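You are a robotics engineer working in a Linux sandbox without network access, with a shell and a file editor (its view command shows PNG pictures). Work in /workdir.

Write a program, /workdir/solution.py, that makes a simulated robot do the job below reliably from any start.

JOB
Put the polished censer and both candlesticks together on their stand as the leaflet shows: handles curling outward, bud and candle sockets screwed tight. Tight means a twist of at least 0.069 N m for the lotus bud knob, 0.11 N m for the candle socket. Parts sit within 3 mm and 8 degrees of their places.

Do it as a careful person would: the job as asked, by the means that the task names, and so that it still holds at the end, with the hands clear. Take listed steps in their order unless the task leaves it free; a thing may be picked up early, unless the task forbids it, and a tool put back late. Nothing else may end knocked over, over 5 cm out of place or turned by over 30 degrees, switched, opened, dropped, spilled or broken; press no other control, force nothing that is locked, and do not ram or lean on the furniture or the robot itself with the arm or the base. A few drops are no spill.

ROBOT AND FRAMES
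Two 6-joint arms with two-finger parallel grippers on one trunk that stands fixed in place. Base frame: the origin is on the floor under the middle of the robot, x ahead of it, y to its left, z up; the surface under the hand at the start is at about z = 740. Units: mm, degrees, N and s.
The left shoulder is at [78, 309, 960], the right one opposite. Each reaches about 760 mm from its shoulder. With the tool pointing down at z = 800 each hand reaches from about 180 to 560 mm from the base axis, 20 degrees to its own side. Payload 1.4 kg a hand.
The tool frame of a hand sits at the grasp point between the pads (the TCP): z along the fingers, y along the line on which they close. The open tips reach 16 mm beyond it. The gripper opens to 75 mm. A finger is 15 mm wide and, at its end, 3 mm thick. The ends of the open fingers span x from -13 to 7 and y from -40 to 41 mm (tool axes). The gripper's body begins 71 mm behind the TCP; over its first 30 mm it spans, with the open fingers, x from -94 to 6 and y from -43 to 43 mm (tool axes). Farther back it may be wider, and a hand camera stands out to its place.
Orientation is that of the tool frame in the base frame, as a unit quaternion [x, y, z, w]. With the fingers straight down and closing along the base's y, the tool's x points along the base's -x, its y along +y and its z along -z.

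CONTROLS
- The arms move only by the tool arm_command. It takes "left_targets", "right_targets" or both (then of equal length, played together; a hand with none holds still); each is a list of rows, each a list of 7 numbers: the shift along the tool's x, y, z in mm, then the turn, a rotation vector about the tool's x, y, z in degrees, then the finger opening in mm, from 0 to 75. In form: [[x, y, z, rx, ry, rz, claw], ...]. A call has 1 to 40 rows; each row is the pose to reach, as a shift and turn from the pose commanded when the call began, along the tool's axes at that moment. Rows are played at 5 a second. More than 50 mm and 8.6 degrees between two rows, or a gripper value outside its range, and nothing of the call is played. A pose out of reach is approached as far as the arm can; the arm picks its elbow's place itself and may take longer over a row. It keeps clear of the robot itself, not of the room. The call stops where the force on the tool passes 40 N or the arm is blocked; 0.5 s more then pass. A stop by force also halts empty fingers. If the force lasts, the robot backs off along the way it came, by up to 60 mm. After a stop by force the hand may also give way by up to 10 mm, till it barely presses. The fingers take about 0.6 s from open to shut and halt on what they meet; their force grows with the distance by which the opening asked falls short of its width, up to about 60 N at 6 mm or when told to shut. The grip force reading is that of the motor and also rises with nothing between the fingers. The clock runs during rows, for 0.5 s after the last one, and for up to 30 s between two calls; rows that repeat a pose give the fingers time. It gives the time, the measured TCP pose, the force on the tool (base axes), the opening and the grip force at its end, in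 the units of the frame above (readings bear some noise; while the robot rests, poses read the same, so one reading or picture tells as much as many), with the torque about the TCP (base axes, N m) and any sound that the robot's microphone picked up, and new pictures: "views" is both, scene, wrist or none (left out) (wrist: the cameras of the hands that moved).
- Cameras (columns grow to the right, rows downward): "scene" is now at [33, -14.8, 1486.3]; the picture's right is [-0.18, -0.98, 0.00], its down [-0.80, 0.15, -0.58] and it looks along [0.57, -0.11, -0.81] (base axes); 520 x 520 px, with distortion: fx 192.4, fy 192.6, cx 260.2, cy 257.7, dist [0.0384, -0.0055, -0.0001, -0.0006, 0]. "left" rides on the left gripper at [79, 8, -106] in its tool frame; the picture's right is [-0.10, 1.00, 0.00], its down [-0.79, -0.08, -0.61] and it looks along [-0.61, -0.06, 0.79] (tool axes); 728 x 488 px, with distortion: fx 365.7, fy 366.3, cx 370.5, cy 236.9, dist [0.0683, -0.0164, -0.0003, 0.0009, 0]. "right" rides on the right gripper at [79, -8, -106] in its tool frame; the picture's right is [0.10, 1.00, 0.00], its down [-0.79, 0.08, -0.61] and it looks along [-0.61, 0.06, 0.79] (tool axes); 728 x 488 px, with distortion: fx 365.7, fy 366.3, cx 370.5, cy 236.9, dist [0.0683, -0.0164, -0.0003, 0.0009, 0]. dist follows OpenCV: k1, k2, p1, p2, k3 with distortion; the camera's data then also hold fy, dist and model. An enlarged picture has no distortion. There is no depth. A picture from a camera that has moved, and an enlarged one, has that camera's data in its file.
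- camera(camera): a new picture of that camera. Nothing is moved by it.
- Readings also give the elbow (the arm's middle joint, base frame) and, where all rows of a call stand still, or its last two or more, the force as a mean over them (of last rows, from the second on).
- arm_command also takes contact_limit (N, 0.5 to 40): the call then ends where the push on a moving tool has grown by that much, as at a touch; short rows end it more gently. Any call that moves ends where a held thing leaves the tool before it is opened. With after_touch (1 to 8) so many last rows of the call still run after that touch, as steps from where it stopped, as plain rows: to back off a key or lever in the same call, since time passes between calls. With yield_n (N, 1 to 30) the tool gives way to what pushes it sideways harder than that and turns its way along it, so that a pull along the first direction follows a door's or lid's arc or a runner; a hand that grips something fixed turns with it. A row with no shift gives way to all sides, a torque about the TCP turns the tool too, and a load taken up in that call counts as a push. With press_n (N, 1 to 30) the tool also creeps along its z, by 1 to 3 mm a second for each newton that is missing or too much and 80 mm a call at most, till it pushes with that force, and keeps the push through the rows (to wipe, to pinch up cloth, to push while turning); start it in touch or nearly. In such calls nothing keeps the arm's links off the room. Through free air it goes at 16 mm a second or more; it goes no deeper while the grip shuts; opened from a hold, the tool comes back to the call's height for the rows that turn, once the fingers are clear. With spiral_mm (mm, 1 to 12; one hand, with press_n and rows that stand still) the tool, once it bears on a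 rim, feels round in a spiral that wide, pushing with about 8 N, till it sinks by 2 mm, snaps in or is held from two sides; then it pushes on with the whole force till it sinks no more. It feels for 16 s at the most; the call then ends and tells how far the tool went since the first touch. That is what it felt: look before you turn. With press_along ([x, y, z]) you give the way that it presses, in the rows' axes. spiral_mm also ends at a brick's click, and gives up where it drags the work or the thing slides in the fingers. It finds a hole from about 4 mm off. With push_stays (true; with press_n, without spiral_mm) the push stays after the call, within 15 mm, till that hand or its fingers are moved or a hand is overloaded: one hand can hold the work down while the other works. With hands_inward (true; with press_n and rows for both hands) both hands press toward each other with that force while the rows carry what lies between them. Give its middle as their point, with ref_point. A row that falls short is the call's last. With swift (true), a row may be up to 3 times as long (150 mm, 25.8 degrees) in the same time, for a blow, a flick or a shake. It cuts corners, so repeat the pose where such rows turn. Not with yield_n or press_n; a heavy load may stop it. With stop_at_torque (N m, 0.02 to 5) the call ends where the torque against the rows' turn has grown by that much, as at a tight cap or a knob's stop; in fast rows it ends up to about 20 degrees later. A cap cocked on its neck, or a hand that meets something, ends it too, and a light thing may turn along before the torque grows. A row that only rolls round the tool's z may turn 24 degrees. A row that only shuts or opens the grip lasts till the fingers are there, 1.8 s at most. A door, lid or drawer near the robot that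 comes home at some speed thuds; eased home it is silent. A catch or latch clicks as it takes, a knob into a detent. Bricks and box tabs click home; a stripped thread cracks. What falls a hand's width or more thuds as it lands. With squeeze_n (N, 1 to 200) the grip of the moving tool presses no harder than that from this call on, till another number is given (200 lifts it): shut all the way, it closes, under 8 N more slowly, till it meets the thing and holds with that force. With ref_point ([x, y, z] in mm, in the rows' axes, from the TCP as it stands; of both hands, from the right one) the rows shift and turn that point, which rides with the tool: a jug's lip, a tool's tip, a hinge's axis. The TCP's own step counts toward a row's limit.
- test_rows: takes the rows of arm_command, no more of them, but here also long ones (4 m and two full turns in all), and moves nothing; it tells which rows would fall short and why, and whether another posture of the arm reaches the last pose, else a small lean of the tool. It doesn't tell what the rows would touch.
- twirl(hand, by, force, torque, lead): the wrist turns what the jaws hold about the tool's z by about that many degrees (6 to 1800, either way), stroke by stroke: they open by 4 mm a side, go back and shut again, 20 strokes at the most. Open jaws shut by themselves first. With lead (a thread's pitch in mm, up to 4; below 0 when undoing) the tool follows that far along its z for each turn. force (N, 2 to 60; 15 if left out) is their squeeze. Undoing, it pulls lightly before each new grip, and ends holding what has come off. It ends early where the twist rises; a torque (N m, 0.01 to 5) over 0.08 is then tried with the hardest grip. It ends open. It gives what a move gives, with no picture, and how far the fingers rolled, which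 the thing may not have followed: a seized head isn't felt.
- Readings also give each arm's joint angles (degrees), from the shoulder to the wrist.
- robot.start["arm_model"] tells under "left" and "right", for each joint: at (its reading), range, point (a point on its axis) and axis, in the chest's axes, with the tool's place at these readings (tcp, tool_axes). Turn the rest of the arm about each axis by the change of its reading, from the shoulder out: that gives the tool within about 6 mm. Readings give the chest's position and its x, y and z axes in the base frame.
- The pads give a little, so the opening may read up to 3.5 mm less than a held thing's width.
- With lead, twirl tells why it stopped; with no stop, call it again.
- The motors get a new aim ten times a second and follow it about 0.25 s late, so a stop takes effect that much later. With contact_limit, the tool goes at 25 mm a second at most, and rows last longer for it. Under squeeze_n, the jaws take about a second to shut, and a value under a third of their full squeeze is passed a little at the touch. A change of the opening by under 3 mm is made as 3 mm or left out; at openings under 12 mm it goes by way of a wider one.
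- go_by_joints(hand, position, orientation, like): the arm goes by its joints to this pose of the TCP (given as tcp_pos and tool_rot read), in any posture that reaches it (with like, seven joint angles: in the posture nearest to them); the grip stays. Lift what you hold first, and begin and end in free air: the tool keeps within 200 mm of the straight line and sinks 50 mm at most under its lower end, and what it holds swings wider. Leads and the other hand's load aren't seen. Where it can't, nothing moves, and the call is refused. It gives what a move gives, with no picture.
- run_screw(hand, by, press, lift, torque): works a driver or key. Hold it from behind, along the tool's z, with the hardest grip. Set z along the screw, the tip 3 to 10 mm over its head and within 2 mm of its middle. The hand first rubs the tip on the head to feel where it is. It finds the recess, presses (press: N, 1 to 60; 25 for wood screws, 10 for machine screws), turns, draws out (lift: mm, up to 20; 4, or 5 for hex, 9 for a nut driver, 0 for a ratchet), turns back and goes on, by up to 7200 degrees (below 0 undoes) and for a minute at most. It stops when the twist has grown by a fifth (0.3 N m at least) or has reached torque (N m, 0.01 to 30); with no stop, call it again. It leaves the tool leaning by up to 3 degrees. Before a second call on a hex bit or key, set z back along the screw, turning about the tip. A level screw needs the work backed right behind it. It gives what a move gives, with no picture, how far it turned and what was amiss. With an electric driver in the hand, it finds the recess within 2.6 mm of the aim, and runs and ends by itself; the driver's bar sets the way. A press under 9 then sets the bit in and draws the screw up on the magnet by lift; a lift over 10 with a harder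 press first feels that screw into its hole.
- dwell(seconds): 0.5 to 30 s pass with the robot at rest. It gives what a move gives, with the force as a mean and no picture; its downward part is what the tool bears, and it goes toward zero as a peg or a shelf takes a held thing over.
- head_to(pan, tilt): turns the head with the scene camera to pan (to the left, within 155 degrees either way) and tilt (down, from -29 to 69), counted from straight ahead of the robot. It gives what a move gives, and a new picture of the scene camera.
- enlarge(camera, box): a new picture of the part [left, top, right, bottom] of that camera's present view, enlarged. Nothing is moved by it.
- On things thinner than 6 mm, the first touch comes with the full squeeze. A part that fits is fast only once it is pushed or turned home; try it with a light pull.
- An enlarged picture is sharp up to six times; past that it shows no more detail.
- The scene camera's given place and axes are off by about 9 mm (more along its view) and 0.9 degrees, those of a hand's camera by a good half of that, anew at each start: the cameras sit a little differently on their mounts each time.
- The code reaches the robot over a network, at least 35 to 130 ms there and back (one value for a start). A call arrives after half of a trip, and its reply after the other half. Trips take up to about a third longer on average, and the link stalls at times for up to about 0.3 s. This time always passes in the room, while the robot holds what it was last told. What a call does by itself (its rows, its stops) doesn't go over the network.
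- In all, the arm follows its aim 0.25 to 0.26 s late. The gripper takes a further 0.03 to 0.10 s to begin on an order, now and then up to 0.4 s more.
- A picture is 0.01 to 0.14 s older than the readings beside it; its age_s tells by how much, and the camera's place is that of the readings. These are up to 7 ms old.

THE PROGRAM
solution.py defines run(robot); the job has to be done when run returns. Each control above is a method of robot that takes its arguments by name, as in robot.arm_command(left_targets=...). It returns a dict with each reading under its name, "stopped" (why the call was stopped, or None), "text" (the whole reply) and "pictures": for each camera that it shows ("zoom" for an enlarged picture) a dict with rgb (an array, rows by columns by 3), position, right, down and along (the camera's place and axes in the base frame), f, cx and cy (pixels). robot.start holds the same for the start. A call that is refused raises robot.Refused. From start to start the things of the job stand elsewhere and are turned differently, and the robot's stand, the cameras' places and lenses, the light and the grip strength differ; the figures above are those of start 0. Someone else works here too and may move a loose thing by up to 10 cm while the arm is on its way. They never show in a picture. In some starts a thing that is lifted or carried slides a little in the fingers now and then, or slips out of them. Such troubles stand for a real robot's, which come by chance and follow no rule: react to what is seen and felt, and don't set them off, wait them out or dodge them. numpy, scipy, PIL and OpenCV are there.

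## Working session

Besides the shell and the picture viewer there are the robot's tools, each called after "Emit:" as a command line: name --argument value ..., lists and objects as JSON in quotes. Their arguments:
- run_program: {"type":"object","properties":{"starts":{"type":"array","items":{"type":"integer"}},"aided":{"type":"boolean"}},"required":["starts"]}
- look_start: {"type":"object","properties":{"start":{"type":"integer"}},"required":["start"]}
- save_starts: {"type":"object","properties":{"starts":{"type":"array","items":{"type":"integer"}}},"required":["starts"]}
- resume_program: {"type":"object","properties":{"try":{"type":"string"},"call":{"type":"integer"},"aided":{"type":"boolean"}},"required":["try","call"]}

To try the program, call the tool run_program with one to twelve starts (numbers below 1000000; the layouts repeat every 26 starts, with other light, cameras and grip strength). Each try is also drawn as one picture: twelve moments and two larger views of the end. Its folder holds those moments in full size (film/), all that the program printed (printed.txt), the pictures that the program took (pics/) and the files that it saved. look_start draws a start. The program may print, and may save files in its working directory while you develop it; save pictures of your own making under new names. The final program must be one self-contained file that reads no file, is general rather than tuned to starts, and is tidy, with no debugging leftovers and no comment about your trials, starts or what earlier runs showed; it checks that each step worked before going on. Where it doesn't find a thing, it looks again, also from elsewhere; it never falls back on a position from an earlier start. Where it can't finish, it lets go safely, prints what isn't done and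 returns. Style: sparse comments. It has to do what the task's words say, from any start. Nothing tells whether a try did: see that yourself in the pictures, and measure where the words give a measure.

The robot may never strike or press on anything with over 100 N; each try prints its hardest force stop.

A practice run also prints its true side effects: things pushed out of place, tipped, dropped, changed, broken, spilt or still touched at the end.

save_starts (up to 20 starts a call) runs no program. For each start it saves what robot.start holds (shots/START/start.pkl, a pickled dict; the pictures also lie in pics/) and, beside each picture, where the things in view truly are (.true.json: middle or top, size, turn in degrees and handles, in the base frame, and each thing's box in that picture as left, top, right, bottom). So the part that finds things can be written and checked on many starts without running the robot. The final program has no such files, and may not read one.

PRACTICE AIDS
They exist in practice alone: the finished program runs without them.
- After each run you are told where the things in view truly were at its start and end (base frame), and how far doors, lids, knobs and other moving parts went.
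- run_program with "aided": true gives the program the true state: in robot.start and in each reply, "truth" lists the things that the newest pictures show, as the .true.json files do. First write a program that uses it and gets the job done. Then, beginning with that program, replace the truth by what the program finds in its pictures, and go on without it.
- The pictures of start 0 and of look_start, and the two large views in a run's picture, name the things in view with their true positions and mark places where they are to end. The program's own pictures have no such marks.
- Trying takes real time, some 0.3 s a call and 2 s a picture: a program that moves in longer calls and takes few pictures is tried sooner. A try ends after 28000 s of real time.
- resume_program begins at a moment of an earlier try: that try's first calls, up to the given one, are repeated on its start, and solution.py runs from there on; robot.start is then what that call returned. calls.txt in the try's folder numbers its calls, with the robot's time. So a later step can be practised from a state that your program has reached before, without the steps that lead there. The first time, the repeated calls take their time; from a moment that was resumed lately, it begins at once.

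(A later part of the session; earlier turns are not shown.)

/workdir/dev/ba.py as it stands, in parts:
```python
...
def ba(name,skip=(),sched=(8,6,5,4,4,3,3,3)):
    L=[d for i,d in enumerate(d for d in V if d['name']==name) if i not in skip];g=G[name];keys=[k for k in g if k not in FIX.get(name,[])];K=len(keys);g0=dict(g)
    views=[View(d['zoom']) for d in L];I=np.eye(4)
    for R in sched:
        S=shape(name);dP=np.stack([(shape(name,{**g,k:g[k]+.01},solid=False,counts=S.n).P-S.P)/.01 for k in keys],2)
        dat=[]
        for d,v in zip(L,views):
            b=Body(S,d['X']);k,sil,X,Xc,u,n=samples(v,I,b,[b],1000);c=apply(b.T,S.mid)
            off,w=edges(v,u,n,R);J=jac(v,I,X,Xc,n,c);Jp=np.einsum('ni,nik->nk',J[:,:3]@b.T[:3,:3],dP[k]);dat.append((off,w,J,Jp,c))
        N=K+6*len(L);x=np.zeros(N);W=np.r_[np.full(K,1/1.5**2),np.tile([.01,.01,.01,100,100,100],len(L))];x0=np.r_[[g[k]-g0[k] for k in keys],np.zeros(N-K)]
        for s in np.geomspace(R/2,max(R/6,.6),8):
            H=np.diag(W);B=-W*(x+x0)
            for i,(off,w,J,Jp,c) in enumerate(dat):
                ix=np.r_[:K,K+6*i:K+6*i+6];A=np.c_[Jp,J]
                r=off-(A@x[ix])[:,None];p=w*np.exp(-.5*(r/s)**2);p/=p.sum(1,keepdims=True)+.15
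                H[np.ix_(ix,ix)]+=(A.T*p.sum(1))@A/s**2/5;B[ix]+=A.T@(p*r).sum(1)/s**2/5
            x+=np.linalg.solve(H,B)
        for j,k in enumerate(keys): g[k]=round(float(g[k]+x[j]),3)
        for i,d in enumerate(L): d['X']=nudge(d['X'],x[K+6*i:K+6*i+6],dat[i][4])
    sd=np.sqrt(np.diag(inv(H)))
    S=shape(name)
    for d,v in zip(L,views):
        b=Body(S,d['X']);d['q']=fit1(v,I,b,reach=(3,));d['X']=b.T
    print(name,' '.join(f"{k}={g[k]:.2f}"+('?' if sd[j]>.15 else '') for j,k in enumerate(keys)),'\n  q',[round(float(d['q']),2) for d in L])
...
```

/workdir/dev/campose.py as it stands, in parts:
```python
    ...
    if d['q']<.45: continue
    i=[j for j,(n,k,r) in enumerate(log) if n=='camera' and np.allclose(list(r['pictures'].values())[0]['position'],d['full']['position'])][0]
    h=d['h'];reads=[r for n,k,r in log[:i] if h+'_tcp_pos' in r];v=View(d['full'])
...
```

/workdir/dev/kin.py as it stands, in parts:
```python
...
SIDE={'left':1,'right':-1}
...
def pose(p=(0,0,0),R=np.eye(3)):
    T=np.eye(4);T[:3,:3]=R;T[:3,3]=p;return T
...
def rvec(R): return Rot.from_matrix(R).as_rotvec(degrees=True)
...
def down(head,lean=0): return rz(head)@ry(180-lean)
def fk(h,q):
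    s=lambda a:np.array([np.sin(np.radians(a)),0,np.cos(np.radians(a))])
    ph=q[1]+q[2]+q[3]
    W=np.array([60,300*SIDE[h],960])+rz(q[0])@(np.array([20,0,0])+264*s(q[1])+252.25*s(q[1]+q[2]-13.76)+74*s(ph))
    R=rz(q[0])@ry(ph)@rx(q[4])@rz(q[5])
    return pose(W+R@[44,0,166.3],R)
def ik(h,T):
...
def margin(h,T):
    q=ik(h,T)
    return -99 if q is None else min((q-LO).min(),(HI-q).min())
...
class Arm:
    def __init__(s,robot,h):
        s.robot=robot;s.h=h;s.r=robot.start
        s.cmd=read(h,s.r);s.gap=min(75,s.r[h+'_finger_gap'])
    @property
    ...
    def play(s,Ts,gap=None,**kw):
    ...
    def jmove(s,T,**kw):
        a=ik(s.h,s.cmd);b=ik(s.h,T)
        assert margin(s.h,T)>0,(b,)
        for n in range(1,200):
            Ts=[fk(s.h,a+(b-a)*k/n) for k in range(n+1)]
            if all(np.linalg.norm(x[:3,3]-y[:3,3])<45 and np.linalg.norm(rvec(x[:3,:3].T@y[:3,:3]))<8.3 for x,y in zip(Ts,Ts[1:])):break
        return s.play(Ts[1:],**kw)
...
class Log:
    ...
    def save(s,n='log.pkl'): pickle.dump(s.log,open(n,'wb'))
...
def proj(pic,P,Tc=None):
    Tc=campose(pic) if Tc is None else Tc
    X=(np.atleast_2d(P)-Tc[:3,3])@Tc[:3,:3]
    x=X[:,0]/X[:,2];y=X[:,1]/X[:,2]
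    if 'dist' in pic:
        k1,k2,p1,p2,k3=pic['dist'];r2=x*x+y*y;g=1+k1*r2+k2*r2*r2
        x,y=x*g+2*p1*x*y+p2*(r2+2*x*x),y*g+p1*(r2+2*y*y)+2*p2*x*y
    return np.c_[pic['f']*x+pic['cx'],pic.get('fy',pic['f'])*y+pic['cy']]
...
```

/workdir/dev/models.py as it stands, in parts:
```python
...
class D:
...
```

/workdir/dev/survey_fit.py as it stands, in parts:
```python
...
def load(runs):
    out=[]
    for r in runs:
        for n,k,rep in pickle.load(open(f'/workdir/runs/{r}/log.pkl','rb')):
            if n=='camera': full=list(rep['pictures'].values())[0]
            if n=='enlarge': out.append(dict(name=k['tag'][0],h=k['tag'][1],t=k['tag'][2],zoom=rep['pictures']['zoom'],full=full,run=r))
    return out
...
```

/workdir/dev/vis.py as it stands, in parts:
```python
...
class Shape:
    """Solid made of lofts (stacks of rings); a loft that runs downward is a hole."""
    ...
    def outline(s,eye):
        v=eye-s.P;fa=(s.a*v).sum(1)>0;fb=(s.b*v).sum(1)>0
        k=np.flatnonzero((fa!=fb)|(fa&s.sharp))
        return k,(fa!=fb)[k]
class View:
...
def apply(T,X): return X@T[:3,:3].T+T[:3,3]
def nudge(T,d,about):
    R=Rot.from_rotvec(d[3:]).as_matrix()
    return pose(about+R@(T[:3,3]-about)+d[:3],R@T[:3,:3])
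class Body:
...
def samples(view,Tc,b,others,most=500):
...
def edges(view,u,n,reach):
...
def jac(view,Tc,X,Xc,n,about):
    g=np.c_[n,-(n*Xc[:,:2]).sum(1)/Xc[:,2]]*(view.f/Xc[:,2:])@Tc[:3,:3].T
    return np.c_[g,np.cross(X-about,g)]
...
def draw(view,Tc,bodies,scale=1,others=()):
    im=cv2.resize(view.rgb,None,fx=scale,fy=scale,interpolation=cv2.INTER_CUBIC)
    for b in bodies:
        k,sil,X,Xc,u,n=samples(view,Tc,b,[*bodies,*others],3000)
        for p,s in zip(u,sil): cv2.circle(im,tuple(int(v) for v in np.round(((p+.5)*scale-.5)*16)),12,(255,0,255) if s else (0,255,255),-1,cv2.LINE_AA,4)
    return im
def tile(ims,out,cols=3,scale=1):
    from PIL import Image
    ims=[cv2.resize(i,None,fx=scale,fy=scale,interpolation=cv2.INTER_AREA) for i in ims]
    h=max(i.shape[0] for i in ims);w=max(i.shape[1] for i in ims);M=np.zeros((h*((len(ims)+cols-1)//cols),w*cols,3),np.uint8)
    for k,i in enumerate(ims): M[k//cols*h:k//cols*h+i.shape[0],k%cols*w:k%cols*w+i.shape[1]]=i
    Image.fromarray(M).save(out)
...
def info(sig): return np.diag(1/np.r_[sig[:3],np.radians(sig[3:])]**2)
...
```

View /workdir/v/a.png

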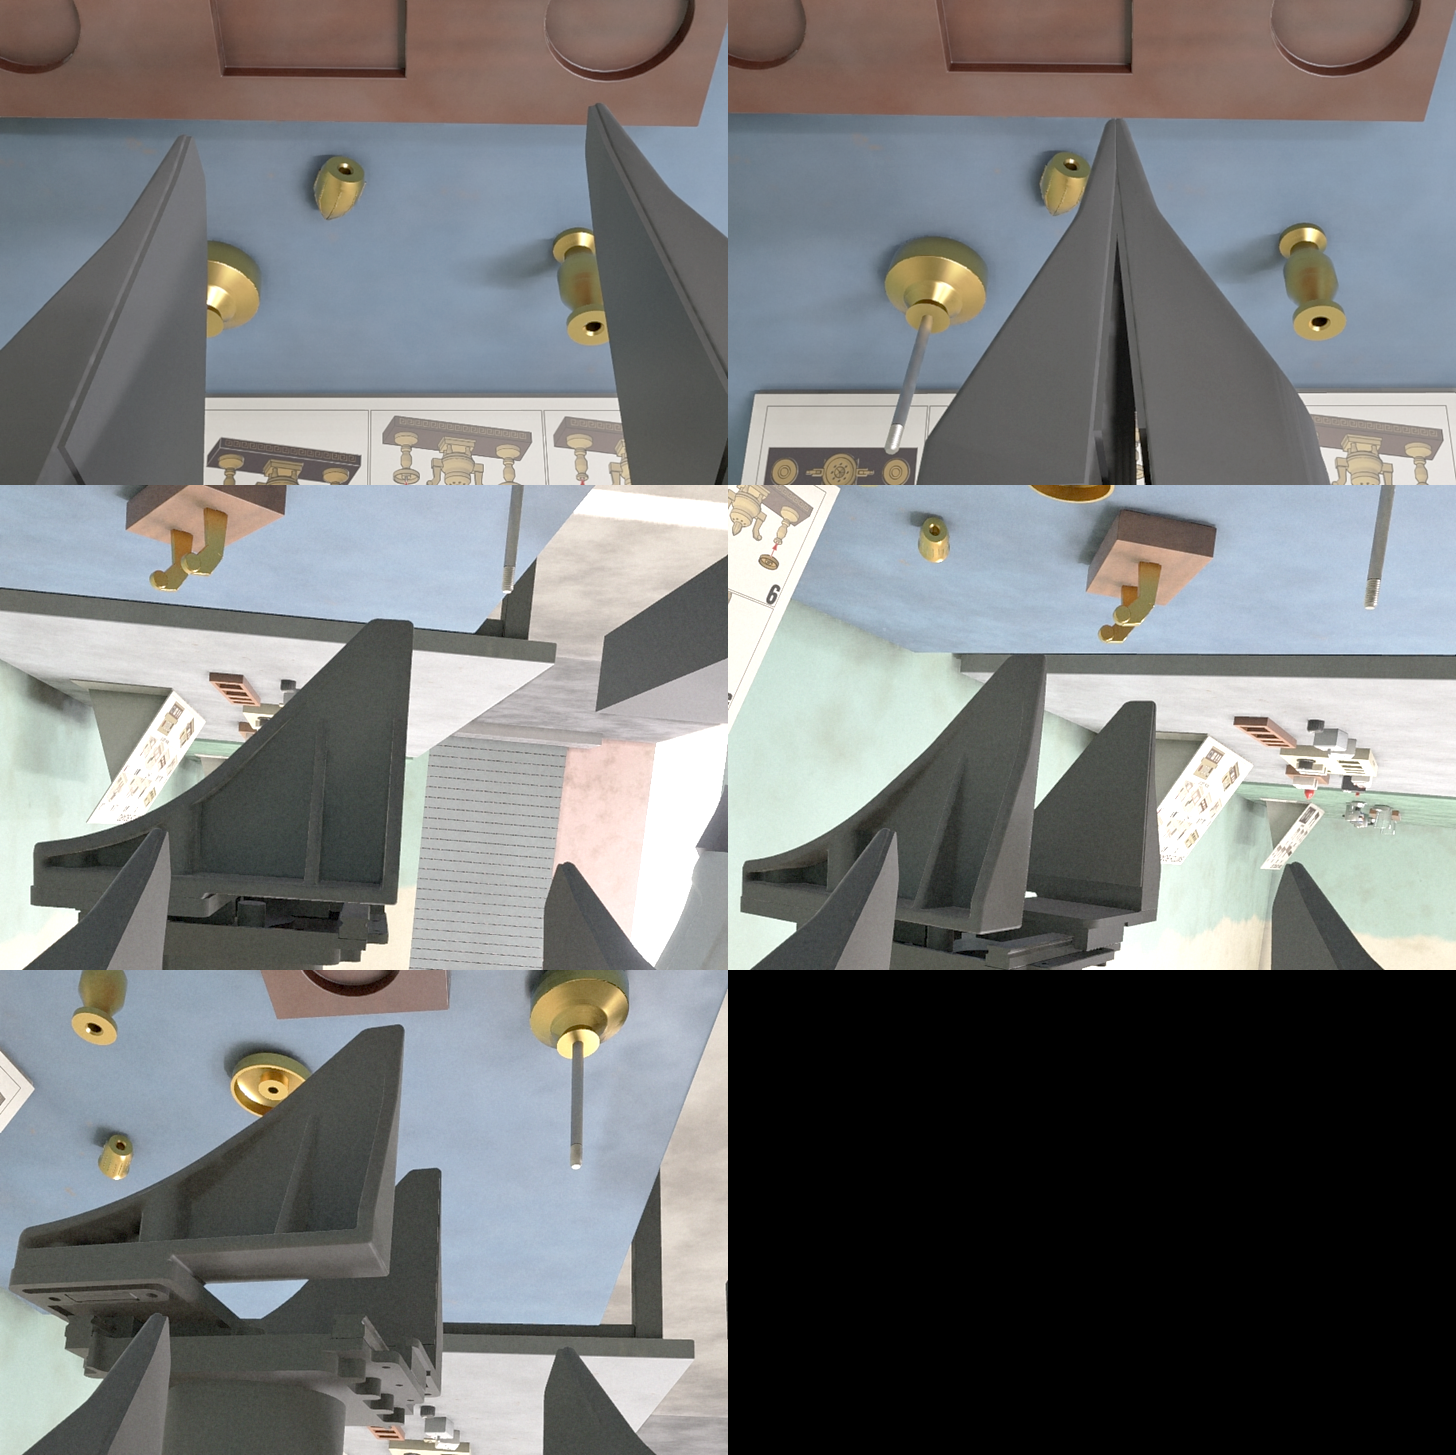

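```bash
cd /workdir/dev; export OPENBLAS_NUM_THREADS=1; cat > fingerfit.py <<'EOF'
from models import *
import sys
g=dict(f0=5.3,b0=-2,t0=2.2,f1=6.5,b1=-5.5,t1=3,f2=6.5,b2=-18,t2=7.5,z2=-5,f3=6.5,b3=-40,t3=20,z3=-30,i3=.8,b4=-62,t4=27,i4=1.3,s2=1.,s3=.8)
if os.path.exists('finger.json'): g.update(json.load(open('finger.json')))
def flofts(g,gap):
    p=D(g);out=[]
    rows=[(-44,p.b4,p.f3,p.i4,p.t4,.5),(p.z3,p.b3,p.f3,p.i3,p.t3,.5),(p.z2,p.b2,p.f2,0,p.t2,.8),(14,p.b1,p.f1,0,p.t1,1),(16,p.b0,p.f0,0,p.t0,1)]
    for s in(1,-1):
        out.append(np.array([[[f,s*(gap/2+i),z],[f,s*(gap/2+t),z],[b,s*(gap/2+t*k),z],[b,s*(gap/2+i),z]][::s] for z,b,f,i,t,k in rows],float))
    return out
def fshape(g,gap,**k):
    S=Shape(flofts(g,gap),step=.8,crease=200,**k);return S
dat=[]
for s in range(16):
    d=pickle.load(open(f'../shots/{s}/start.pkl','rb'))
    for h in SIDE:
        v=View(d['pictures'][h]);dat.append([[(v,d[h+'_finger_gap'])],inv(CAM(h)),inv(CAM(h)),(3,3,3,.35,.35,.35)])
log=pickle.load(open('../runs/015_start11/log.pkl','rb'))
own=[(View(r['pictures']['zoom']),k['tag'][1]) for n,k,r in log if n=='enlarge' and k['tag'][0]=='own']
dat.append([own,inv(CAM('left')),inv(CAM('left')),(3,3,3,.35,.35,.35)])
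log6=pickle.load(open('../runs/006_start1/log.pkl','rb'))
dat.append([[(View(r['pictures']['right']),r['right_finger_gap']) for n,k,r in log6[1:] if 'right' in r['pictures'] and 'right_finger_gap' in r],inv(CAM('right')),inv(CAM('right')),(3,3,3,.35,.35,.35)])
tips=[(393,137),(1028-728,172),(383,57)]
for (n,k,r),tp in zip([e for e in log if e[0]=='enlarge' and e[1]['tag'][0]=='other'],tips):
    v=View(r['pictures']['zoom']);X=inv(v.T)@k['tag'][2];P=apply(X,np.array([1.,-39,15.5]));X[:3,3]+=np.r_[(np.array(tp)-v.c)/v.f,1]*P[2]-P
    dat.append([[(v,75)],X,X.copy(),(8,8,8,4,4,4)])
keys=[k for k in g if k[0]!='s'];K=len(keys);g0=dict(g);I=np.eye(4)
for R,free in[(24,0),(16,0),(12,1),(8,1),(6,1),(4,1),(4,1),(3,1),(3,1)]:
    cache={};rows=[]
    for i,(vs,X,X0,sig) in enumerate(dat):
        for v,gap in vs:
            gp=round(gap*2)/2
            if gp not in cache:
                S=fshape(g,gp);cache[gp]=S,np.stack([(fshape({**g,k:g[k]+.01},gp,solid=False,counts=S.n).P-S.P)/.01 for k in keys],2)
            S,dP=cache[gp];b=Body(S,X);k,sil,Xw,Xc,u,n=samples(v,I,b,[b],1000);ok=S.P[k,2]>-40;k,Xw,Xc,u,n=k[ok],Xw[ok],Xc[ok],u[ok],n[ok]
            off,w=edges(v,u,n,R);J=jac(v,I,Xw,Xc,n,np.zeros(3) if sig[0]==3 else X[:3,3]);rows.append((i,off,w,np.c_[np.einsum('ni,nik->nk',J[:,:3]@X[:3,:3],dP[k]),J]))
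    N=K+6*len(dat);x=np.zeros(N);W=np.r_[np.full(K,1/2**2 if free else 1e6),np.concatenate([np.diag(info(d[3])) for d in dat])]
    x0=np.r_[[g[k]-g0[k] for k in keys],np.concatenate([np.r_[(d[1]@inv(d[2]))[:3,3] if d[3][0]==3 else d[1][:3,3]-d[2][:3,3],np.radians(rvec((d[1]@inv(d[2]))[:3,:3]))] for d in dat])]
    for s in np.geomspace(R/2,max(R/6,.6),8):
        H=np.diag(W);B=-W*(x+x0)
        for i,off,w,A in rows:
            ix=np.r_[:K,K+6*i:K+6*i+6];r=off-(A@x[ix])[:,None];p=w*np.exp(-.5*(r/s)**2);p/=p.sum(1,keepdims=True)+.15
            H[np.ix_(ix,ix)]+=(A.T*p.sum(1))@A/s**2/20;B[ix]+=A.T@(p*r).sum(1)/s**2/20
        x+=np.linalg.solve(H,B)
    for j,k in enumerate(keys): g[k]=round(float(g[k]+x[j]),3)
    for i,d in enumerate(dat): d[1]=nudge(d[1],x[K+6*i:K+6*i+6],np.zeros(3) if d[3][0]==3 else d[1][:3,3])
print(g);json.dump(g,open('finger.json','w'))
q=[(w*np.exp(-.5*(off-(A@x[np.r_[:K,K+6*i:K+6*i+6]])[:,None])**2)).max(1).mean() for i,off,w,A in rows];print(np.array(q))
E=np.array([np.r_[inv(d[1])[:3,3]-inv(d[2])[:3,3],rvec((inv(d[1])@d[2])[:3,:3])] for d in dat[:34]]);print(E.mean(0),E.std(0));print(E[[2,3,4,5,8,9,22,30,31,32,33]])
ims=[draw(v,I,[Body(fshape(g,gap),d[1])]) for d in (dat[32],dat[34],dat[35]) for v,gap in d[0][::2]]
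tile(ims,'../v/a.png',2,.8)
EOF
python3 fingerfit.py >/dev/null; python3 fingerfit.py
```

```text
{'f0': 3.806, 'b0': -4.612, 't0': 0.69, 'f1': 6.095, 'b1': -9.128, 't1': 1.927, 'f2': 6.803, 'b2': -28.832, 't2': 6.184, 'z2': -13.133, 'f3': 7.237, 'b3': -42.183, 't3': 12.502, 'z3': -29.732, 'i3': 0.736, 'b4': -58.874, 't4': 18.437, 'i4': 2.542, 's2': 1.0, 's3': 0.8}
[0.81 0.79 0.82 0.89 0.9  0.91 0.8  0.37 0.82 0.85 0.86 0.89 0.8  0.76 0.86 0.87 0.81 0.75 0.83 0.86 0.84 0.81 0.87 0.91 0.86 0.83 0.88 0.76 0.85 0.76 0.83
 0.82 0.81 0.43 0.71 0.78 0.61 0.67 0.64 0.55 0.56]
[ 0.33  0.48 -0.68  0.01 -0.01 -0.01] [4.05 3.28 4.85 0.23 0.18 0.21]
[[-1.33  1.13 -1.34 -0.01 -0.29 -0.19]
 [ 5.82  6.5  -3.04 -0.15  0.01 -0.13]
 [-0.65 -2.55  2.9  -0.49 -0.01  0.61]
 [-7.8   0.81  8.69  0.21  0.03 -0.16]
 [ 1.05 -1.64 -5.21  0.25 -0.2  -0.21]
 [ 1.44  0.19 -7.54  0.04  0.09 -0.07]
 [ 8.15 -1.34 -7.57  0.28 -0.1  -0.13]
 [ 6.13  6.06 -7.93  0.03 -0.08 -0.09]
 [-1.04  3.93  8.55 -0.31 -0.04  0.3 ]
 [ 8.25 -2.13 -8.16  0.15 -0.04 -0.36]
 [ 4.22  6.8  -2.31 -0.08  0.35 -0.07]]
```

View /workdir/v/a.png

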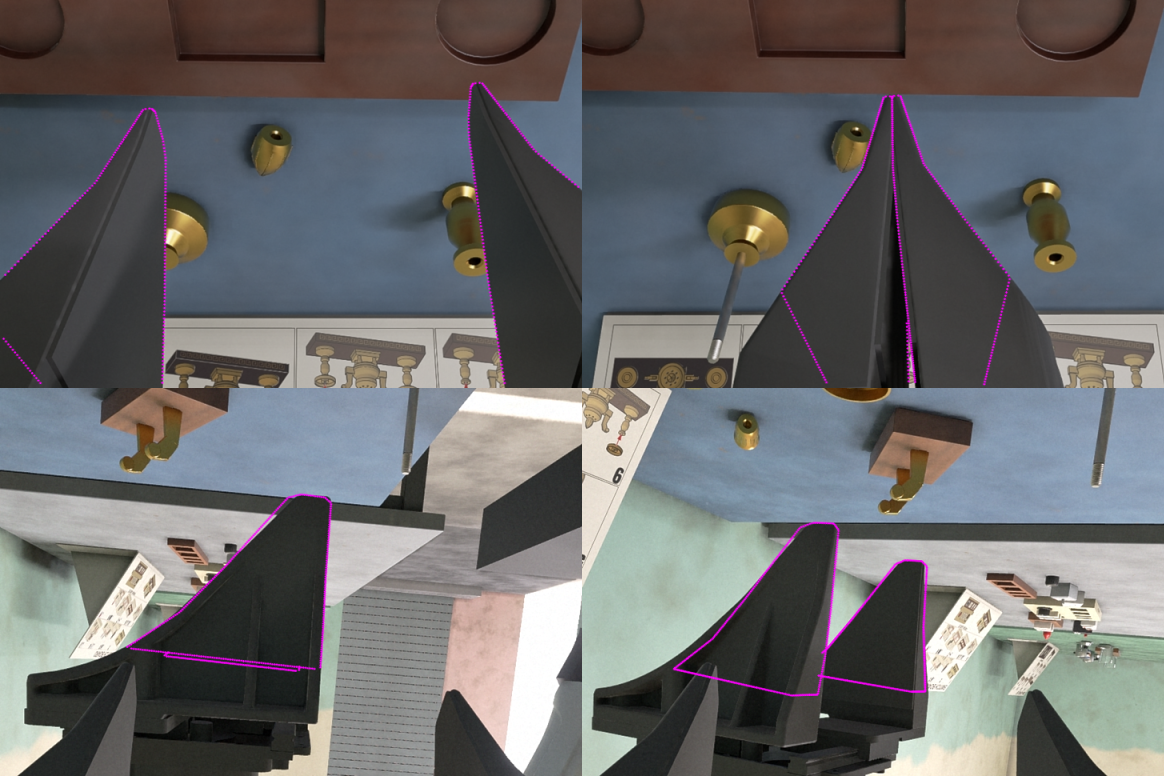

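```bash
cd /workdir
cat > solution.py <<'EOF'
import sys; sys.path.insert(0,'/workdir/dev')
from kin import *
def run(robot):
    n0=int(os.getcwd().split('start')[-1])
    robot=Log(robot)
    arms={h:Arm(robot,h) for h in SIDE}
    park={h:fk(h,np.array([62*SIDE[h],0,105,70,0,0])) for h in SIDE}
    for h in SIDE:
        robot.tag=('fingers',h,arms[h].r[h+'_finger_gap']);robot.enlarge(camera=h,box=[170,130,560,390])
        arms[h].jmove(park[h])
    robot.tag=None
    pic=robot.head_to(pan=0,tilt=58)['pictures']['scene']
    u=proj(pic,[[x,y,z] for x,y,z in[(190,-560,740),(190,560,740),(600,-640,800),(600,640,800),(860,-450,830),(860,450,830)]])
    lo=np.clip(u.min(0),0,520);hi=np.clip(u.max(0),0,520);s=pic['f']*.46
    nx,ny=np.ceil((hi-lo)/(s*.9)).astype(int)
    robot.tag=('tile',)
    for y in np.linspace(lo[1],hi[1]-s,ny):
        for x in np.linspace(lo[0],hi[0]-s,nx):
            robot.enlarge(camera='scene',box=[int(x),int(y),int(x)+int(s),int(y)+int(s)])
    if n0 in(3,9,10,14):
        rng=np.random.default_rng(n0)
        for h in SIDE:
            A=arms[h];k=0
            while k<30:
                P=np.array([rng.uniform(300,620),SIDE[h]*rng.uniform(-120,400),rng.uniform(880,930)])
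                rad=np.degrees(np.arctan2(P[1]-300*SIDE[h],P[0]-60))
                T=pose(P,down(rad+rng.uniform(-100,100),rng.uniform(-20,25)))
                if margin(h,T)<3: continue
                k+=1;A.jmove(T);robot.tag=('cal',h,ik(h,T));A.play([A.cmd],views='wrist');robot.tag=None
            A.jmove(park[h])
    robot.save()
EOF
```

```text
(no output)
```

Emit:
run_program --starts '[0,3,5,7,9,10,12,14]' --aided true

```text
start 0: the program ran to its end; ended at 8 s after 13 calls; force stops 0; side effects: none; picture: runs/016_start0/film.png
truly, at the start (base frame, mm): altar stand middle [634.0, -49.0, 752.0], turned -97.0 degrees; censer plinth middle [408.0, 304.0, 751.0], turned 5.0 degrees; censer bowl middle [572.0, -463.0, 774.0], turned 90.0 degrees; censer lid middle [501.0, 55.0, 758.0], turned -157.0 degrees; censer handle middle [618.0, 252.0, 779.0], turned -2.0 degrees; candlestick foot middle [513.0, -102.0, 794.0], turned 141.0 degrees; candlestick stem middle [495.0, 242.0, 767.0], turned 169.0 degrees; wax dish middle [386.0, 209.0, 746.0], turned -134.0 degrees; censer handle middle [616.0, 196.0, 779.0], turned -2.0 degrees; candlestick foot middle [383.0, -489.0, 794.0], turned -44.0 degrees; candlestick stem middle [343.0, -189.0, 767.0], turned 106.0 degrees; wax dish middle [641.0, -325.0, 746.0], turned 60.0 degrees; lotus bud knob middle [359.0, -1.0, 750.0], turned -153.0 degrees; candle socket middle [499.0, 126.0, 751.0], turned 10.0 degrees; candle socket middle [429.0, -265.0, 751.0], turned 83.0 degrees
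truly, at the end (base frame, mm): altar stand middle [634.0, -49.0, 752.0], turned -97.0 degrees; censer plinth middle [408.0, 304.0, 751.0], turned 5.0 degrees; censer bowl middle [572.0, -463.0, 774.0], turned 90.0 degrees; censer lid middle [501.0, 55.0, 758.0], turned -157.0 degrees; censer handle middle [618.0, 252.0, 779.0], turned -2.0 degrees; candlestick foot middle [513.0, -102.0, 794.0], turned 141.0 degrees; candlestick stem middle [495.0, 242.0, 767.0], turned 169.0 degrees; wax dish middle [386.0, 209.0, 746.0], turned -134.0 degrees; censer handle middle [616.0, 196.0, 779.0], turned -2.0 degrees; candlestick foot middle [383.0, -489.0, 794.0], turned -44.0 degrees; candlestick stem middle [343.0, -189.0, 767.0], turned 106.0 degrees; wax dish middle [641.0, -325.0, 746.0], turned 60.0 degrees; lotus bud knob middle [359.0, -1.0, 750.0], turned -153.0 degrees; candle socket middle [499.0, 126.0, 751.0], turned 10.0 degrees; candle socket middle [429.0, -265.0, 751.0], turned 83.0 degrees

start 3: the program ran to its end; ended at 216 s after 135 calls; force stops 0; side effects: none; picture: runs/016_start3/film.png
truly, at the start (base frame, mm): altar stand middle [561.0, -100.0, 752.0], turned 74.0 degrees; censer plinth middle [345.0, 109.0, 751.0], turned 115.0 degrees; censer bowl middle [659.0, -369.0, 774.0], turned 176.0 degrees; censer lid middle [368.0, -63.0, 758.0], turned -82.0 degrees; censer handle middle [491.0, 291.0, 779.0], turned 10.0 degrees; candlestick foot middle [566.0, 393.0, 794.0], turned 125.0 degrees; candlestick stem middle [369.0, 343.0, 767.0], turned -165.0 degrees; wax dish middle [666.0, 244.0, 746.0], turned 3.0 degrees; censer handle middle [501.0, 236.0, 779.0], turned 10.0 degrees; candlestick foot middle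 [614.0, -498.0, 794.0], turned -105.0 degrees; candlestick stem middle [335.0, -199.0, 767.0], turned -158.0 degrees; wax dish middle [440.0, -352.0, 746.0], turned -78.0 degrees; lotus bud knob middle [431.0, -134.0, 750.0], turned -27.0 degrees; candle socket middle [485.0, 155.0, 751.0], turned 1.0 degrees; candle socket middle [428.0, -272.0, 751.0], turned 171.0 degrees; handle block middle [487.0, 262.0, 751.0], turned -80.0 degrees
truly, at the end (base frame, mm): altar stand middle [561.0, -100.0, 752.0], turned 74.0 degrees; censer plinth middle [345.0, 109.0, 751.0], turned 115.0 degrees; censer bowl middle [659.0, -369.0, 774.0], turned 176.0 degrees; censer lid middle [368.0, -63.0, 758.0], turned -82.0 degrees; censer handle middle [491.0, 291.0, 779.0], turned 10.0 degrees; candlestick foot middle [566.0, 393.0, 794.0], turned 125.0 degrees; candlestick stem middle [369.0, 343.0, 767.0], turned -165.0 degrees; wax dish middle [666.0, 244.0, 746.0], turned 3.0 degrees; censer handle middle [501.0, 236.0, 779.0], turned 10.0 degrees; candlestick foot middle [614.0, -498.0, 794.0], turned -105.0 degrees; candlestick stem middle [335.0, -199.0, 767.0], turned -158.0 degrees; wax dish middle [440.0, -352.0, 746.0], turned -78.0 degrees; lotus bud knob middle [431.0, -134.0, 750.0], turned -27.0 degrees; candle socket middle [485.0, 155.0, 751.0], turned 1.0 degrees; candle socket middle [428.0, -272.0, 751.0], turned 171.0 degrees

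start 5: the program ran to its end; ended at 7 s after 13 calls; force stops 0; side effects: none; picture: runs/016_start5/film.png
truly, at the start (base frame, mm): altar stand middle [611.0, -115.0, 752.0], turned 85.0 degrees; censer plinth middle [455.0, -136.0, 751.0], turned -114.0 degrees; censer bowl middle [604.0, -413.0, 774.0], turned -154.0 degrees; censer lid middle [371.0, -14.0, 758.0], turned 136.0 degrees; censer handle middle [596.0, 317.0, 779.0], turned -10.0 degrees; candlestick foot middle [376.0, 110.0, 794.0], turned 91.0 degrees; candlestick stem middle [531.0, 179.0, 767.0], turned 45.0 degrees; wax dish middle [413.0, 274.0, 746.0], turned -4.0 degrees; censer handle middle [586.0, 262.0, 779.0], turned -10.0 degrees; candlestick foot middle [339.0, -204.0, 794.0], turned -109.0 degrees; candlestick stem middle [703.0, -309.0, 767.0], turned -149.0 degrees; wax dish middle [390.0, -423.0, 746.0], turned 76.0 degrees; lotus bud knob middle [460.0, 37.0, 750.0], turned 178.0 degrees; candle socket middle [571.0, 124.0, 751.0], turned 171.0 degrees; candle socket middle [549.0, -521.0, 751.0], turned -30.0 degrees; handle block middle [581.0, 292.0, 751.0], turned -100.0 degrees
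truly, at the end (base frame, mm): altar stand middle [611.0, -115.0, 752.0], turned 85.0 degrees; censer plinth middle [455.0, -136.0, 751.0], turned -114.0 degrees; censer bowl middle [604.0, -413.0, 774.0], turned -154.0 degrees; censer lid middle [371.0, -14.0, 758.0], turned 136.0 degrees; censer handle middle [596.0, 317.0, 779.0], turned -10.0 degrees; candlestick foot middle [376.0, 110.0, 794.0], turned 91.0 degrees; candlestick stem middle [531.0, 179.0, 767.0], turned 45.0 degrees; wax dish middle [413.0, 274.0, 746.0], turned -4.0 degrees; censer handle middle [586.0, 262.0, 779.0], turned -10.0 degrees; candlestick foot middle [339.0, -204.0, 794.0], turned -109.0 degrees; candlestick stem middle [703.0, -309.0, 767.0], turned -149.0 degrees; wax dish middle [390.0, -423.0, 746.0], turned 76.0 degrees; lotus bud knob middle [460.0, 37.0, 750.0], turned 178.0 degrees; candle socket middle [571.0, 124.0, 751.0], turned 171.0 degrees; candle socket middle [549.0, -521.0, 751.0], turned -30.0 degrees

start 7: the program ran to its end; ended at 7 s after 13 calls; force stops 0; side effects: none; picture: runs/016_start7/film.png
truly, at the start (base frame, mm): altar stand middle [458.0, -95.0, 752.0], turned -135.0 degrees; censer plinth middle [394.0, -9.0, 751.0], turned 130.0 degrees; censer bowl middle [333.0, -380.0, 774.0], turned -179.0 degrees; censer lid middle [497.0, -232.0, 758.0], turned 121.0 degrees; censer handle middle [802.0, 107.0, 779.0], turned -49.0 degrees; candlestick foot middle [585.0, 106.0, 794.0], turned 178.0 degrees; candlestick stem middle [704.0, 284.0, 767.0], turned -14.0 degrees; wax dish middle [669.0, 156.0, 746.0], turned -146.0 degrees; censer handle middle [759.0, 70.0, 779.0], turned -49.0 degrees; candlestick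 foot middle [230.0, -472.0, 794.0], turned 65.0 degrees; candlestick stem middle [309.0, -50.0, 767.0], turned -35.0 degrees; wax dish middle [637.0, -144.0, 746.0], turned -66.0 degrees; lotus bud knob middle [481.0, 118.0, 750.0], turned -84.0 degrees; candle socket middle [751.0, -54.0, 751.0], turned -129.0 degrees; candle socket middle [293.0, -138.0, 751.0], turned -161.0 degrees; censer leaflet middle [640.0, -380.0, 873.0], turned -135.0 degrees
truly, at the end (base frame, mm): altar stand middle [458.0, -95.0, 752.0], turned -135.0 degrees; censer plinth middle [394.0, -9.0, 751.0], turned 130.0 degrees; censer bowl middle [333.0, -380.0, 774.0], turned -179.0 degrees; censer lid middle [497.0, -232.0, 758.0], turned 121.0 degrees; censer handle middle [802.0, 107.0, 779.0], turned -49.0 degrees; candlestick foot middle [585.0, 106.0, 794.0], turned 178.0 degrees; candlestick stem middle [704.0, 284.0, 767.0], turned -14.0 degrees; wax dish middle [669.0, 156.0, 746.0], turned -146.0 degrees; censer handle middle [759.0, 70.0, 779.0], turned -49.0 degrees; candlestick foot middle [230.0, -472.0, 794.0], turned 65.0 degrees; candlestick stem middle [309.0, -50.0, 767.0], turned -35.0 degrees; wax dish middle [637.0, -144.0, 746.0], turned -66.0 degrees; lotus bud knob middle [481.0, 118.0, 750.0], turned -84.0 degrees; candle socket middle [751.0, -54.0, 751.0], turned -129.0 degrees; candle socket middle [293.0, -138.0, 751.0], turned -161.0 degrees

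start 9: the program ran to its end; ended at 216 s after 135 calls; force stops 0; side effects: none; picture: runs/016_start9/film.png
truly, at the start (base frame, mm): altar stand middle [406.0, 67.0, 752.0], turned -80.0 degrees; censer plinth middle [584.0, 146.0, 751.0], turned 170.0 degrees; censer bowl middle [325.0, -369.0, 774.0], turned 82.0 degrees; censer lid middle [417.0, -223.0, 758.0], turned -113.0 degrees; censer handle middle [549.0, 364.0, 779.0], turned -1.0 degrees; candlestick foot middle [309.0, 387.0, 794.0], turned -98.0 degrees; candlestick stem middle [408.0, 423.0, 767.0], turned 60.0 degrees; wax dish middle [407.0, 345.0, 746.0], turned -121.0 degrees; censer handle middle [548.0, 308.0, 779.0], turned -1.0 degrees; candlestick foot middle [508.0, -301.0, 794.0], turned -130.0 degrees; candlestick stem middle [681.0, -209.0, 767.0], turned -177.0 degrees; wax dish middle [585.0, -142.0, 746.0], turned -176.0 degrees; lotus bud knob middle [570.0, 63.0, 750.0], turned 43.0 degrees; candle socket middle [288.0, 170.0, 751.0], turned 17.0 degrees; candle socket middle [273.0, -95.0, 751.0], turned -135.0 degrees; handle block middle [539.0, 337.0, 751.0], turned -91.0 degrees
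truly, at the end (base frame, mm): altar stand middle [406.0, 67.0, 752.0], turned -80.0 degrees; censer plinth middle [584.0, 146.0, 751.0], turned 170.0 degrees; censer bowl middle [325.0, -369.0, 774.0], turned 82.0 degrees; censer lid middle [417.0, -223.0, 758.0], turned -113.0 degrees; censer handle middle [549.0, 364.0, 779.0], turned -1.0 degrees; candlestick foot middle [309.0, 387.0, 794.0], turned -98.0 degrees; candlestick stem middle [408.0, 423.0, 767.0], turned 60.0 degrees; wax dish middle [407.0, 345.0, 746.0], turned -121.0 degrees; censer handle middle [548.0, 308.0, 779.0], turned -1.0 degrees; candlestick foot middle [508.0, -301.0, 794.0], turned -130.0 degrees; candlestick stem middle [681.0, -209.0, 767.0], turned -177.0 degrees; wax dish middle [585.0, -142.0, 746.0], turned -176.0 degrees; lotus bud knob middle [570.0, 63.0, 750.0], turned 43.0 degrees; candle socket middle [288.0, 170.0, 751.0], turned 17.0 degrees; candle socket middle [273.0, -95.0, 751.0], turned -135.0 degrees

start 10: the program ran to its end; ended at 232 s after 135 calls; force stops 0; side effects: none; picture: runs/016_start10/film.png
truly, at the start (base frame, mm): altar stand middle [412.0, -43.0, 752.0], turned -88.0 degrees; censer plinth middle [266.0, -29.0, 751.0], turned 4.0 degrees; censer bowl middle [291.0, -340.0, 774.0], turned -79.0 degrees; censer lid middle [577.0, -97.0, 758.0], turned 29.0 degrees; censer handle middle [502.0, 264.0, 779.0], turned -18.0 degrees; candlestick foot middle [561.0, 114.0, 794.0], turned 40.0 degrees; candlestick stem middle [369.0, 254.0, 767.0], turned 152.0 degrees; wax dish middle [271.0, 273.0, 746.0], turned -92.0 degrees; censer handle middle [485.0, 210.0, 779.0], turned -18.0 degrees; candlestick foot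 middle [524.0, -387.0, 794.0], turned -113.0 degrees; candlestick stem middle [293.0, -208.0, 767.0], turned 33.0 degrees; wax dish middle [558.0, -196.0, 746.0], turned -11.0 degrees; lotus bud knob middle [307.0, -152.0, 750.0], turned -97.0 degrees; candle socket middle [234.0, 72.0, 751.0], turned 151.0 degrees; candle socket middle [246.0, -161.0, 751.0], turned -9.0 degrees; handle block middle [484.0, 240.0, 751.0], turned -108.0 degrees
truly, at the end (base frame, mm): altar stand middle [412.0, -43.0, 752.0], turned -88.0 degrees; censer plinth middle [266.0, -29.0, 751.0], turned 4.0 degrees; censer bowl middle [291.0, -340.0, 774.0], turned -79.0 degrees; censer lid middle [577.0, -97.0, 758.0], turned 29.0 degrees; censer handle middle [502.0, 264.0, 779.0], turned -18.0 degrees; candlestick foot middle [561.0, 114.0, 794.0], turned 40.0 degrees; candlestick stem middle [369.0, 254.0, 767.0], turned 152.0 degrees; wax dish middle [271.0, 273.0, 746.0], turned -92.0 degrees; censer handle middle [485.0, 210.0, 779.0], turned -18.0 degrees; candlestick foot middle [524.0, -387.0, 794.0], turned -113.0 degrees; candlestick stem middle [293.0, -208.0, 767.0], turned 33.0 degrees; wax dish middle [558.0, -196.0, 746.0], turned -11.0 degrees; lotus bud knob middle [307.0, -152.0, 750.0], turned -97.0 degrees; candle socket middle [234.0, 72.0, 751.0], turned 151.0 degrees; candle socket middle [246.0, -161.0, 751.0], turned -9.0 degrees

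start 12: the program ran to its end; ended at 7 s after 13 calls; force stops 0; side effects: none; picture: runs/016_start12/film.png
truly, at the start (base frame, mm): altar stand middle [526.0, 2.0, 752.0], turned 179.0 degrees; censer plinth middle [652.0, -147.0, 751.0], turned -55.0 degrees; censer bowl middle [492.0, -532.0, 774.0], turned 5.0 degrees; censer lid middle [355.0, 132.0, 758.0], turned -160.0 degrees; censer handle middle [538.0, 325.0, 779.0], turned -5.0 degrees; candlestick foot middle [450.0, -126.0, 794.0], turned -43.0 degrees; candlestick stem middle [559.0, 164.0, 767.0], turned -21.0 degrees; wax dish middle [414.0, 239.0, 746.0], turned 18.0 degrees; censer handle middle [533.0, 269.0, 779.0], turned -5.0 degrees; candlestick foot middle [764.0, -292.0, 794.0], turned -78.0 degrees; candlestick stem middle [340.0, -284.0, 767.0], turned 154.0 degrees; wax dish middle [439.0, -415.0, 746.0], turned -68.0 degrees; lotus bud knob middle [546.0, -280.0, 750.0], turned 39.0 degrees; candle socket middle [370.0, 366.0, 751.0], turned -9.0 degrees; candle socket middle [529.0, -159.0, 751.0], turned -53.0 degrees; handle block middle [526.0, 298.0, 751.0], turned -95.0 degrees
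truly, at the end (base frame, mm): altar stand middle [526.0, 2.0, 752.0], turned 179.0 degrees; censer plinth middle [652.0, -147.0, 751.0], turned -55.0 degrees; censer bowl middle [492.0, -532.0, 774.0], turned 5.0 degrees; censer lid middle [355.0, 132.0, 758.0], turned -160.0 degrees; censer handle middle [538.0, 325.0, 779.0], turned -5.0 degrees; candlestick foot middle [450.0, -126.0, 794.0], turned -43.0 degrees; candlestick stem middle [559.0, 164.0, 767.0], turned -21.0 degrees; wax dish middle [414.0, 239.0, 746.0], turned 18.0 degrees; censer handle middle [533.0, 269.0, 779.0], turned -5.0 degrees; candlestick foot middle [764.0, -292.0, 794.0], turned -78.0 degrees; candlestick stem middle [340.0, -284.0, 767.0], turned 154.0 degrees; wax dish middle [439.0, -415.0, 746.0], turned -68.0 degrees; lotus bud knob middle [546.0, -280.0, 750.0], turned 39.0 degrees; candle socket middle [370.0, 366.0, 751.0], turned -9.0 degrees; candle socket middle [529.0, -159.0, 751.0], turned -53.0 degrees

start 14: the program ran to its end; ended at 226 s after 135 calls; force stops 0; side effects: none; picture: runs/016_start14/film.png
truly, at the start (base frame, mm): altar stand middle [435.0, 0.0, 752.0], turned -90.0 degrees; censer plinth middle [315.0, 187.0, 751.0], turned -118.0 degrees; censer bowl middle [319.0, -317.0, 774.0], turned 103.0 degrees; censer lid middle [309.0, -20.0, 758.0], turned 90.0 degrees; censer handle middle [476.0, 372.0, 779.0], turned 3.0 degrees; candlestick foot middle [568.0, 75.0, 794.0], turned -42.0 degrees; candlestick stem middle [343.0, 403.0, 767.0], turned -77.0 degrees; wax dish middle [583.0, 345.0, 746.0], turned -66.0 degrees; censer handle middle [479.0, 316.0, 779.0], turned 3.0 degrees; candlestick foot middle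 [492.0, -247.0, 794.0], turned -56.0 degrees; candlestick stem middle [534.0, -65.0, 767.0], turned -85.0 degrees; wax dish middle [569.0, -147.0, 746.0], turned -91.0 degrees; lotus bud knob middle [426.0, -342.0, 750.0], turned -39.0 degrees; candle socket middle [393.0, 245.0, 751.0], turned 142.0 degrees; candle socket middle [688.0, -282.0, 751.0], turned -168.0 degrees; handle block middle [468.0, 344.0, 751.0], turned -87.0 degrees
truly, at the end (base frame, mm): altar stand middle [435.0, 0.0, 752.0], turned -90.0 degrees; censer plinth middle [315.0, 187.0, 751.0], turned -118.0 degrees; censer bowl middle [319.0, -317.0, 774.0], turned 103.0 degrees; censer lid middle [309.0, -20.0, 758.0], turned 90.0 degrees; censer handle middle [476.0, 372.0, 779.0], turned 3.0 degrees; candlestick foot middle [568.0, 75.0, 794.0], turned -42.0 degrees; candlestick stem middle [343.0, 403.0, 767.0], turned -77.0 degrees; wax dish middle [583.0, 345.0, 746.0], turned -66.0 degrees; censer handle middle [479.0, 316.0, 779.0], turned 3.0 degrees; candlestick foot middle [492.0, -247.0, 794.0], turned -56.0 degrees; candlestick stem middle [534.0, -65.0, 767.0], turned -85.0 degrees; wax dish middle [569.0, -147.0, 746.0], turned -91.0 degrees; lotus bud knob middle [426.0, -342.0, 750.0], turned -39.0 degrees; candle socket middle [393.0, 245.0, 751.0], turned 142.0 degrees; candle socket middle [688.0, -282.0, 751.0], turned -168.0 degrees; handle block middle [468.0, 344.0, 751.0], turned -87.0 degrees
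```

```bash
cd /workdir; ls -d runs/* | tail -8; for r in $(ls -d runs/* | tail -8); do stat -c '%w %y' $r/printed.txt $r/film.png | cut -c12-19,48-55 | tr '\n' ' '; echo; done; df -h . | tail -1; du -sh runs
```

```text
runs/016_start0
runs/016_start10
runs/016_start12
runs/016_start14
runs/016_start3
runs/016_start5
runs/016_start7
runs/016_start9
18:32:2518:32:25 18:32:3800:00:00 
18:32:1218:32:12 18:35:1100:00:00 
18:32:1218:32:12 18:32:2400:00:00 
18:32:2618:32:26 18:35:1800:00:00 
18:32:1218:32:12 18:35:0000:00:00 
18:32:2418:32:24 18:32:3600:00:00 
18:32:2618:32:26 18:32:3800:00:00 
18:32:1218:32:12 18:35:0500:00:00 
/dev/vda        252G  2.6G   79G   4% /
966M	runs
```

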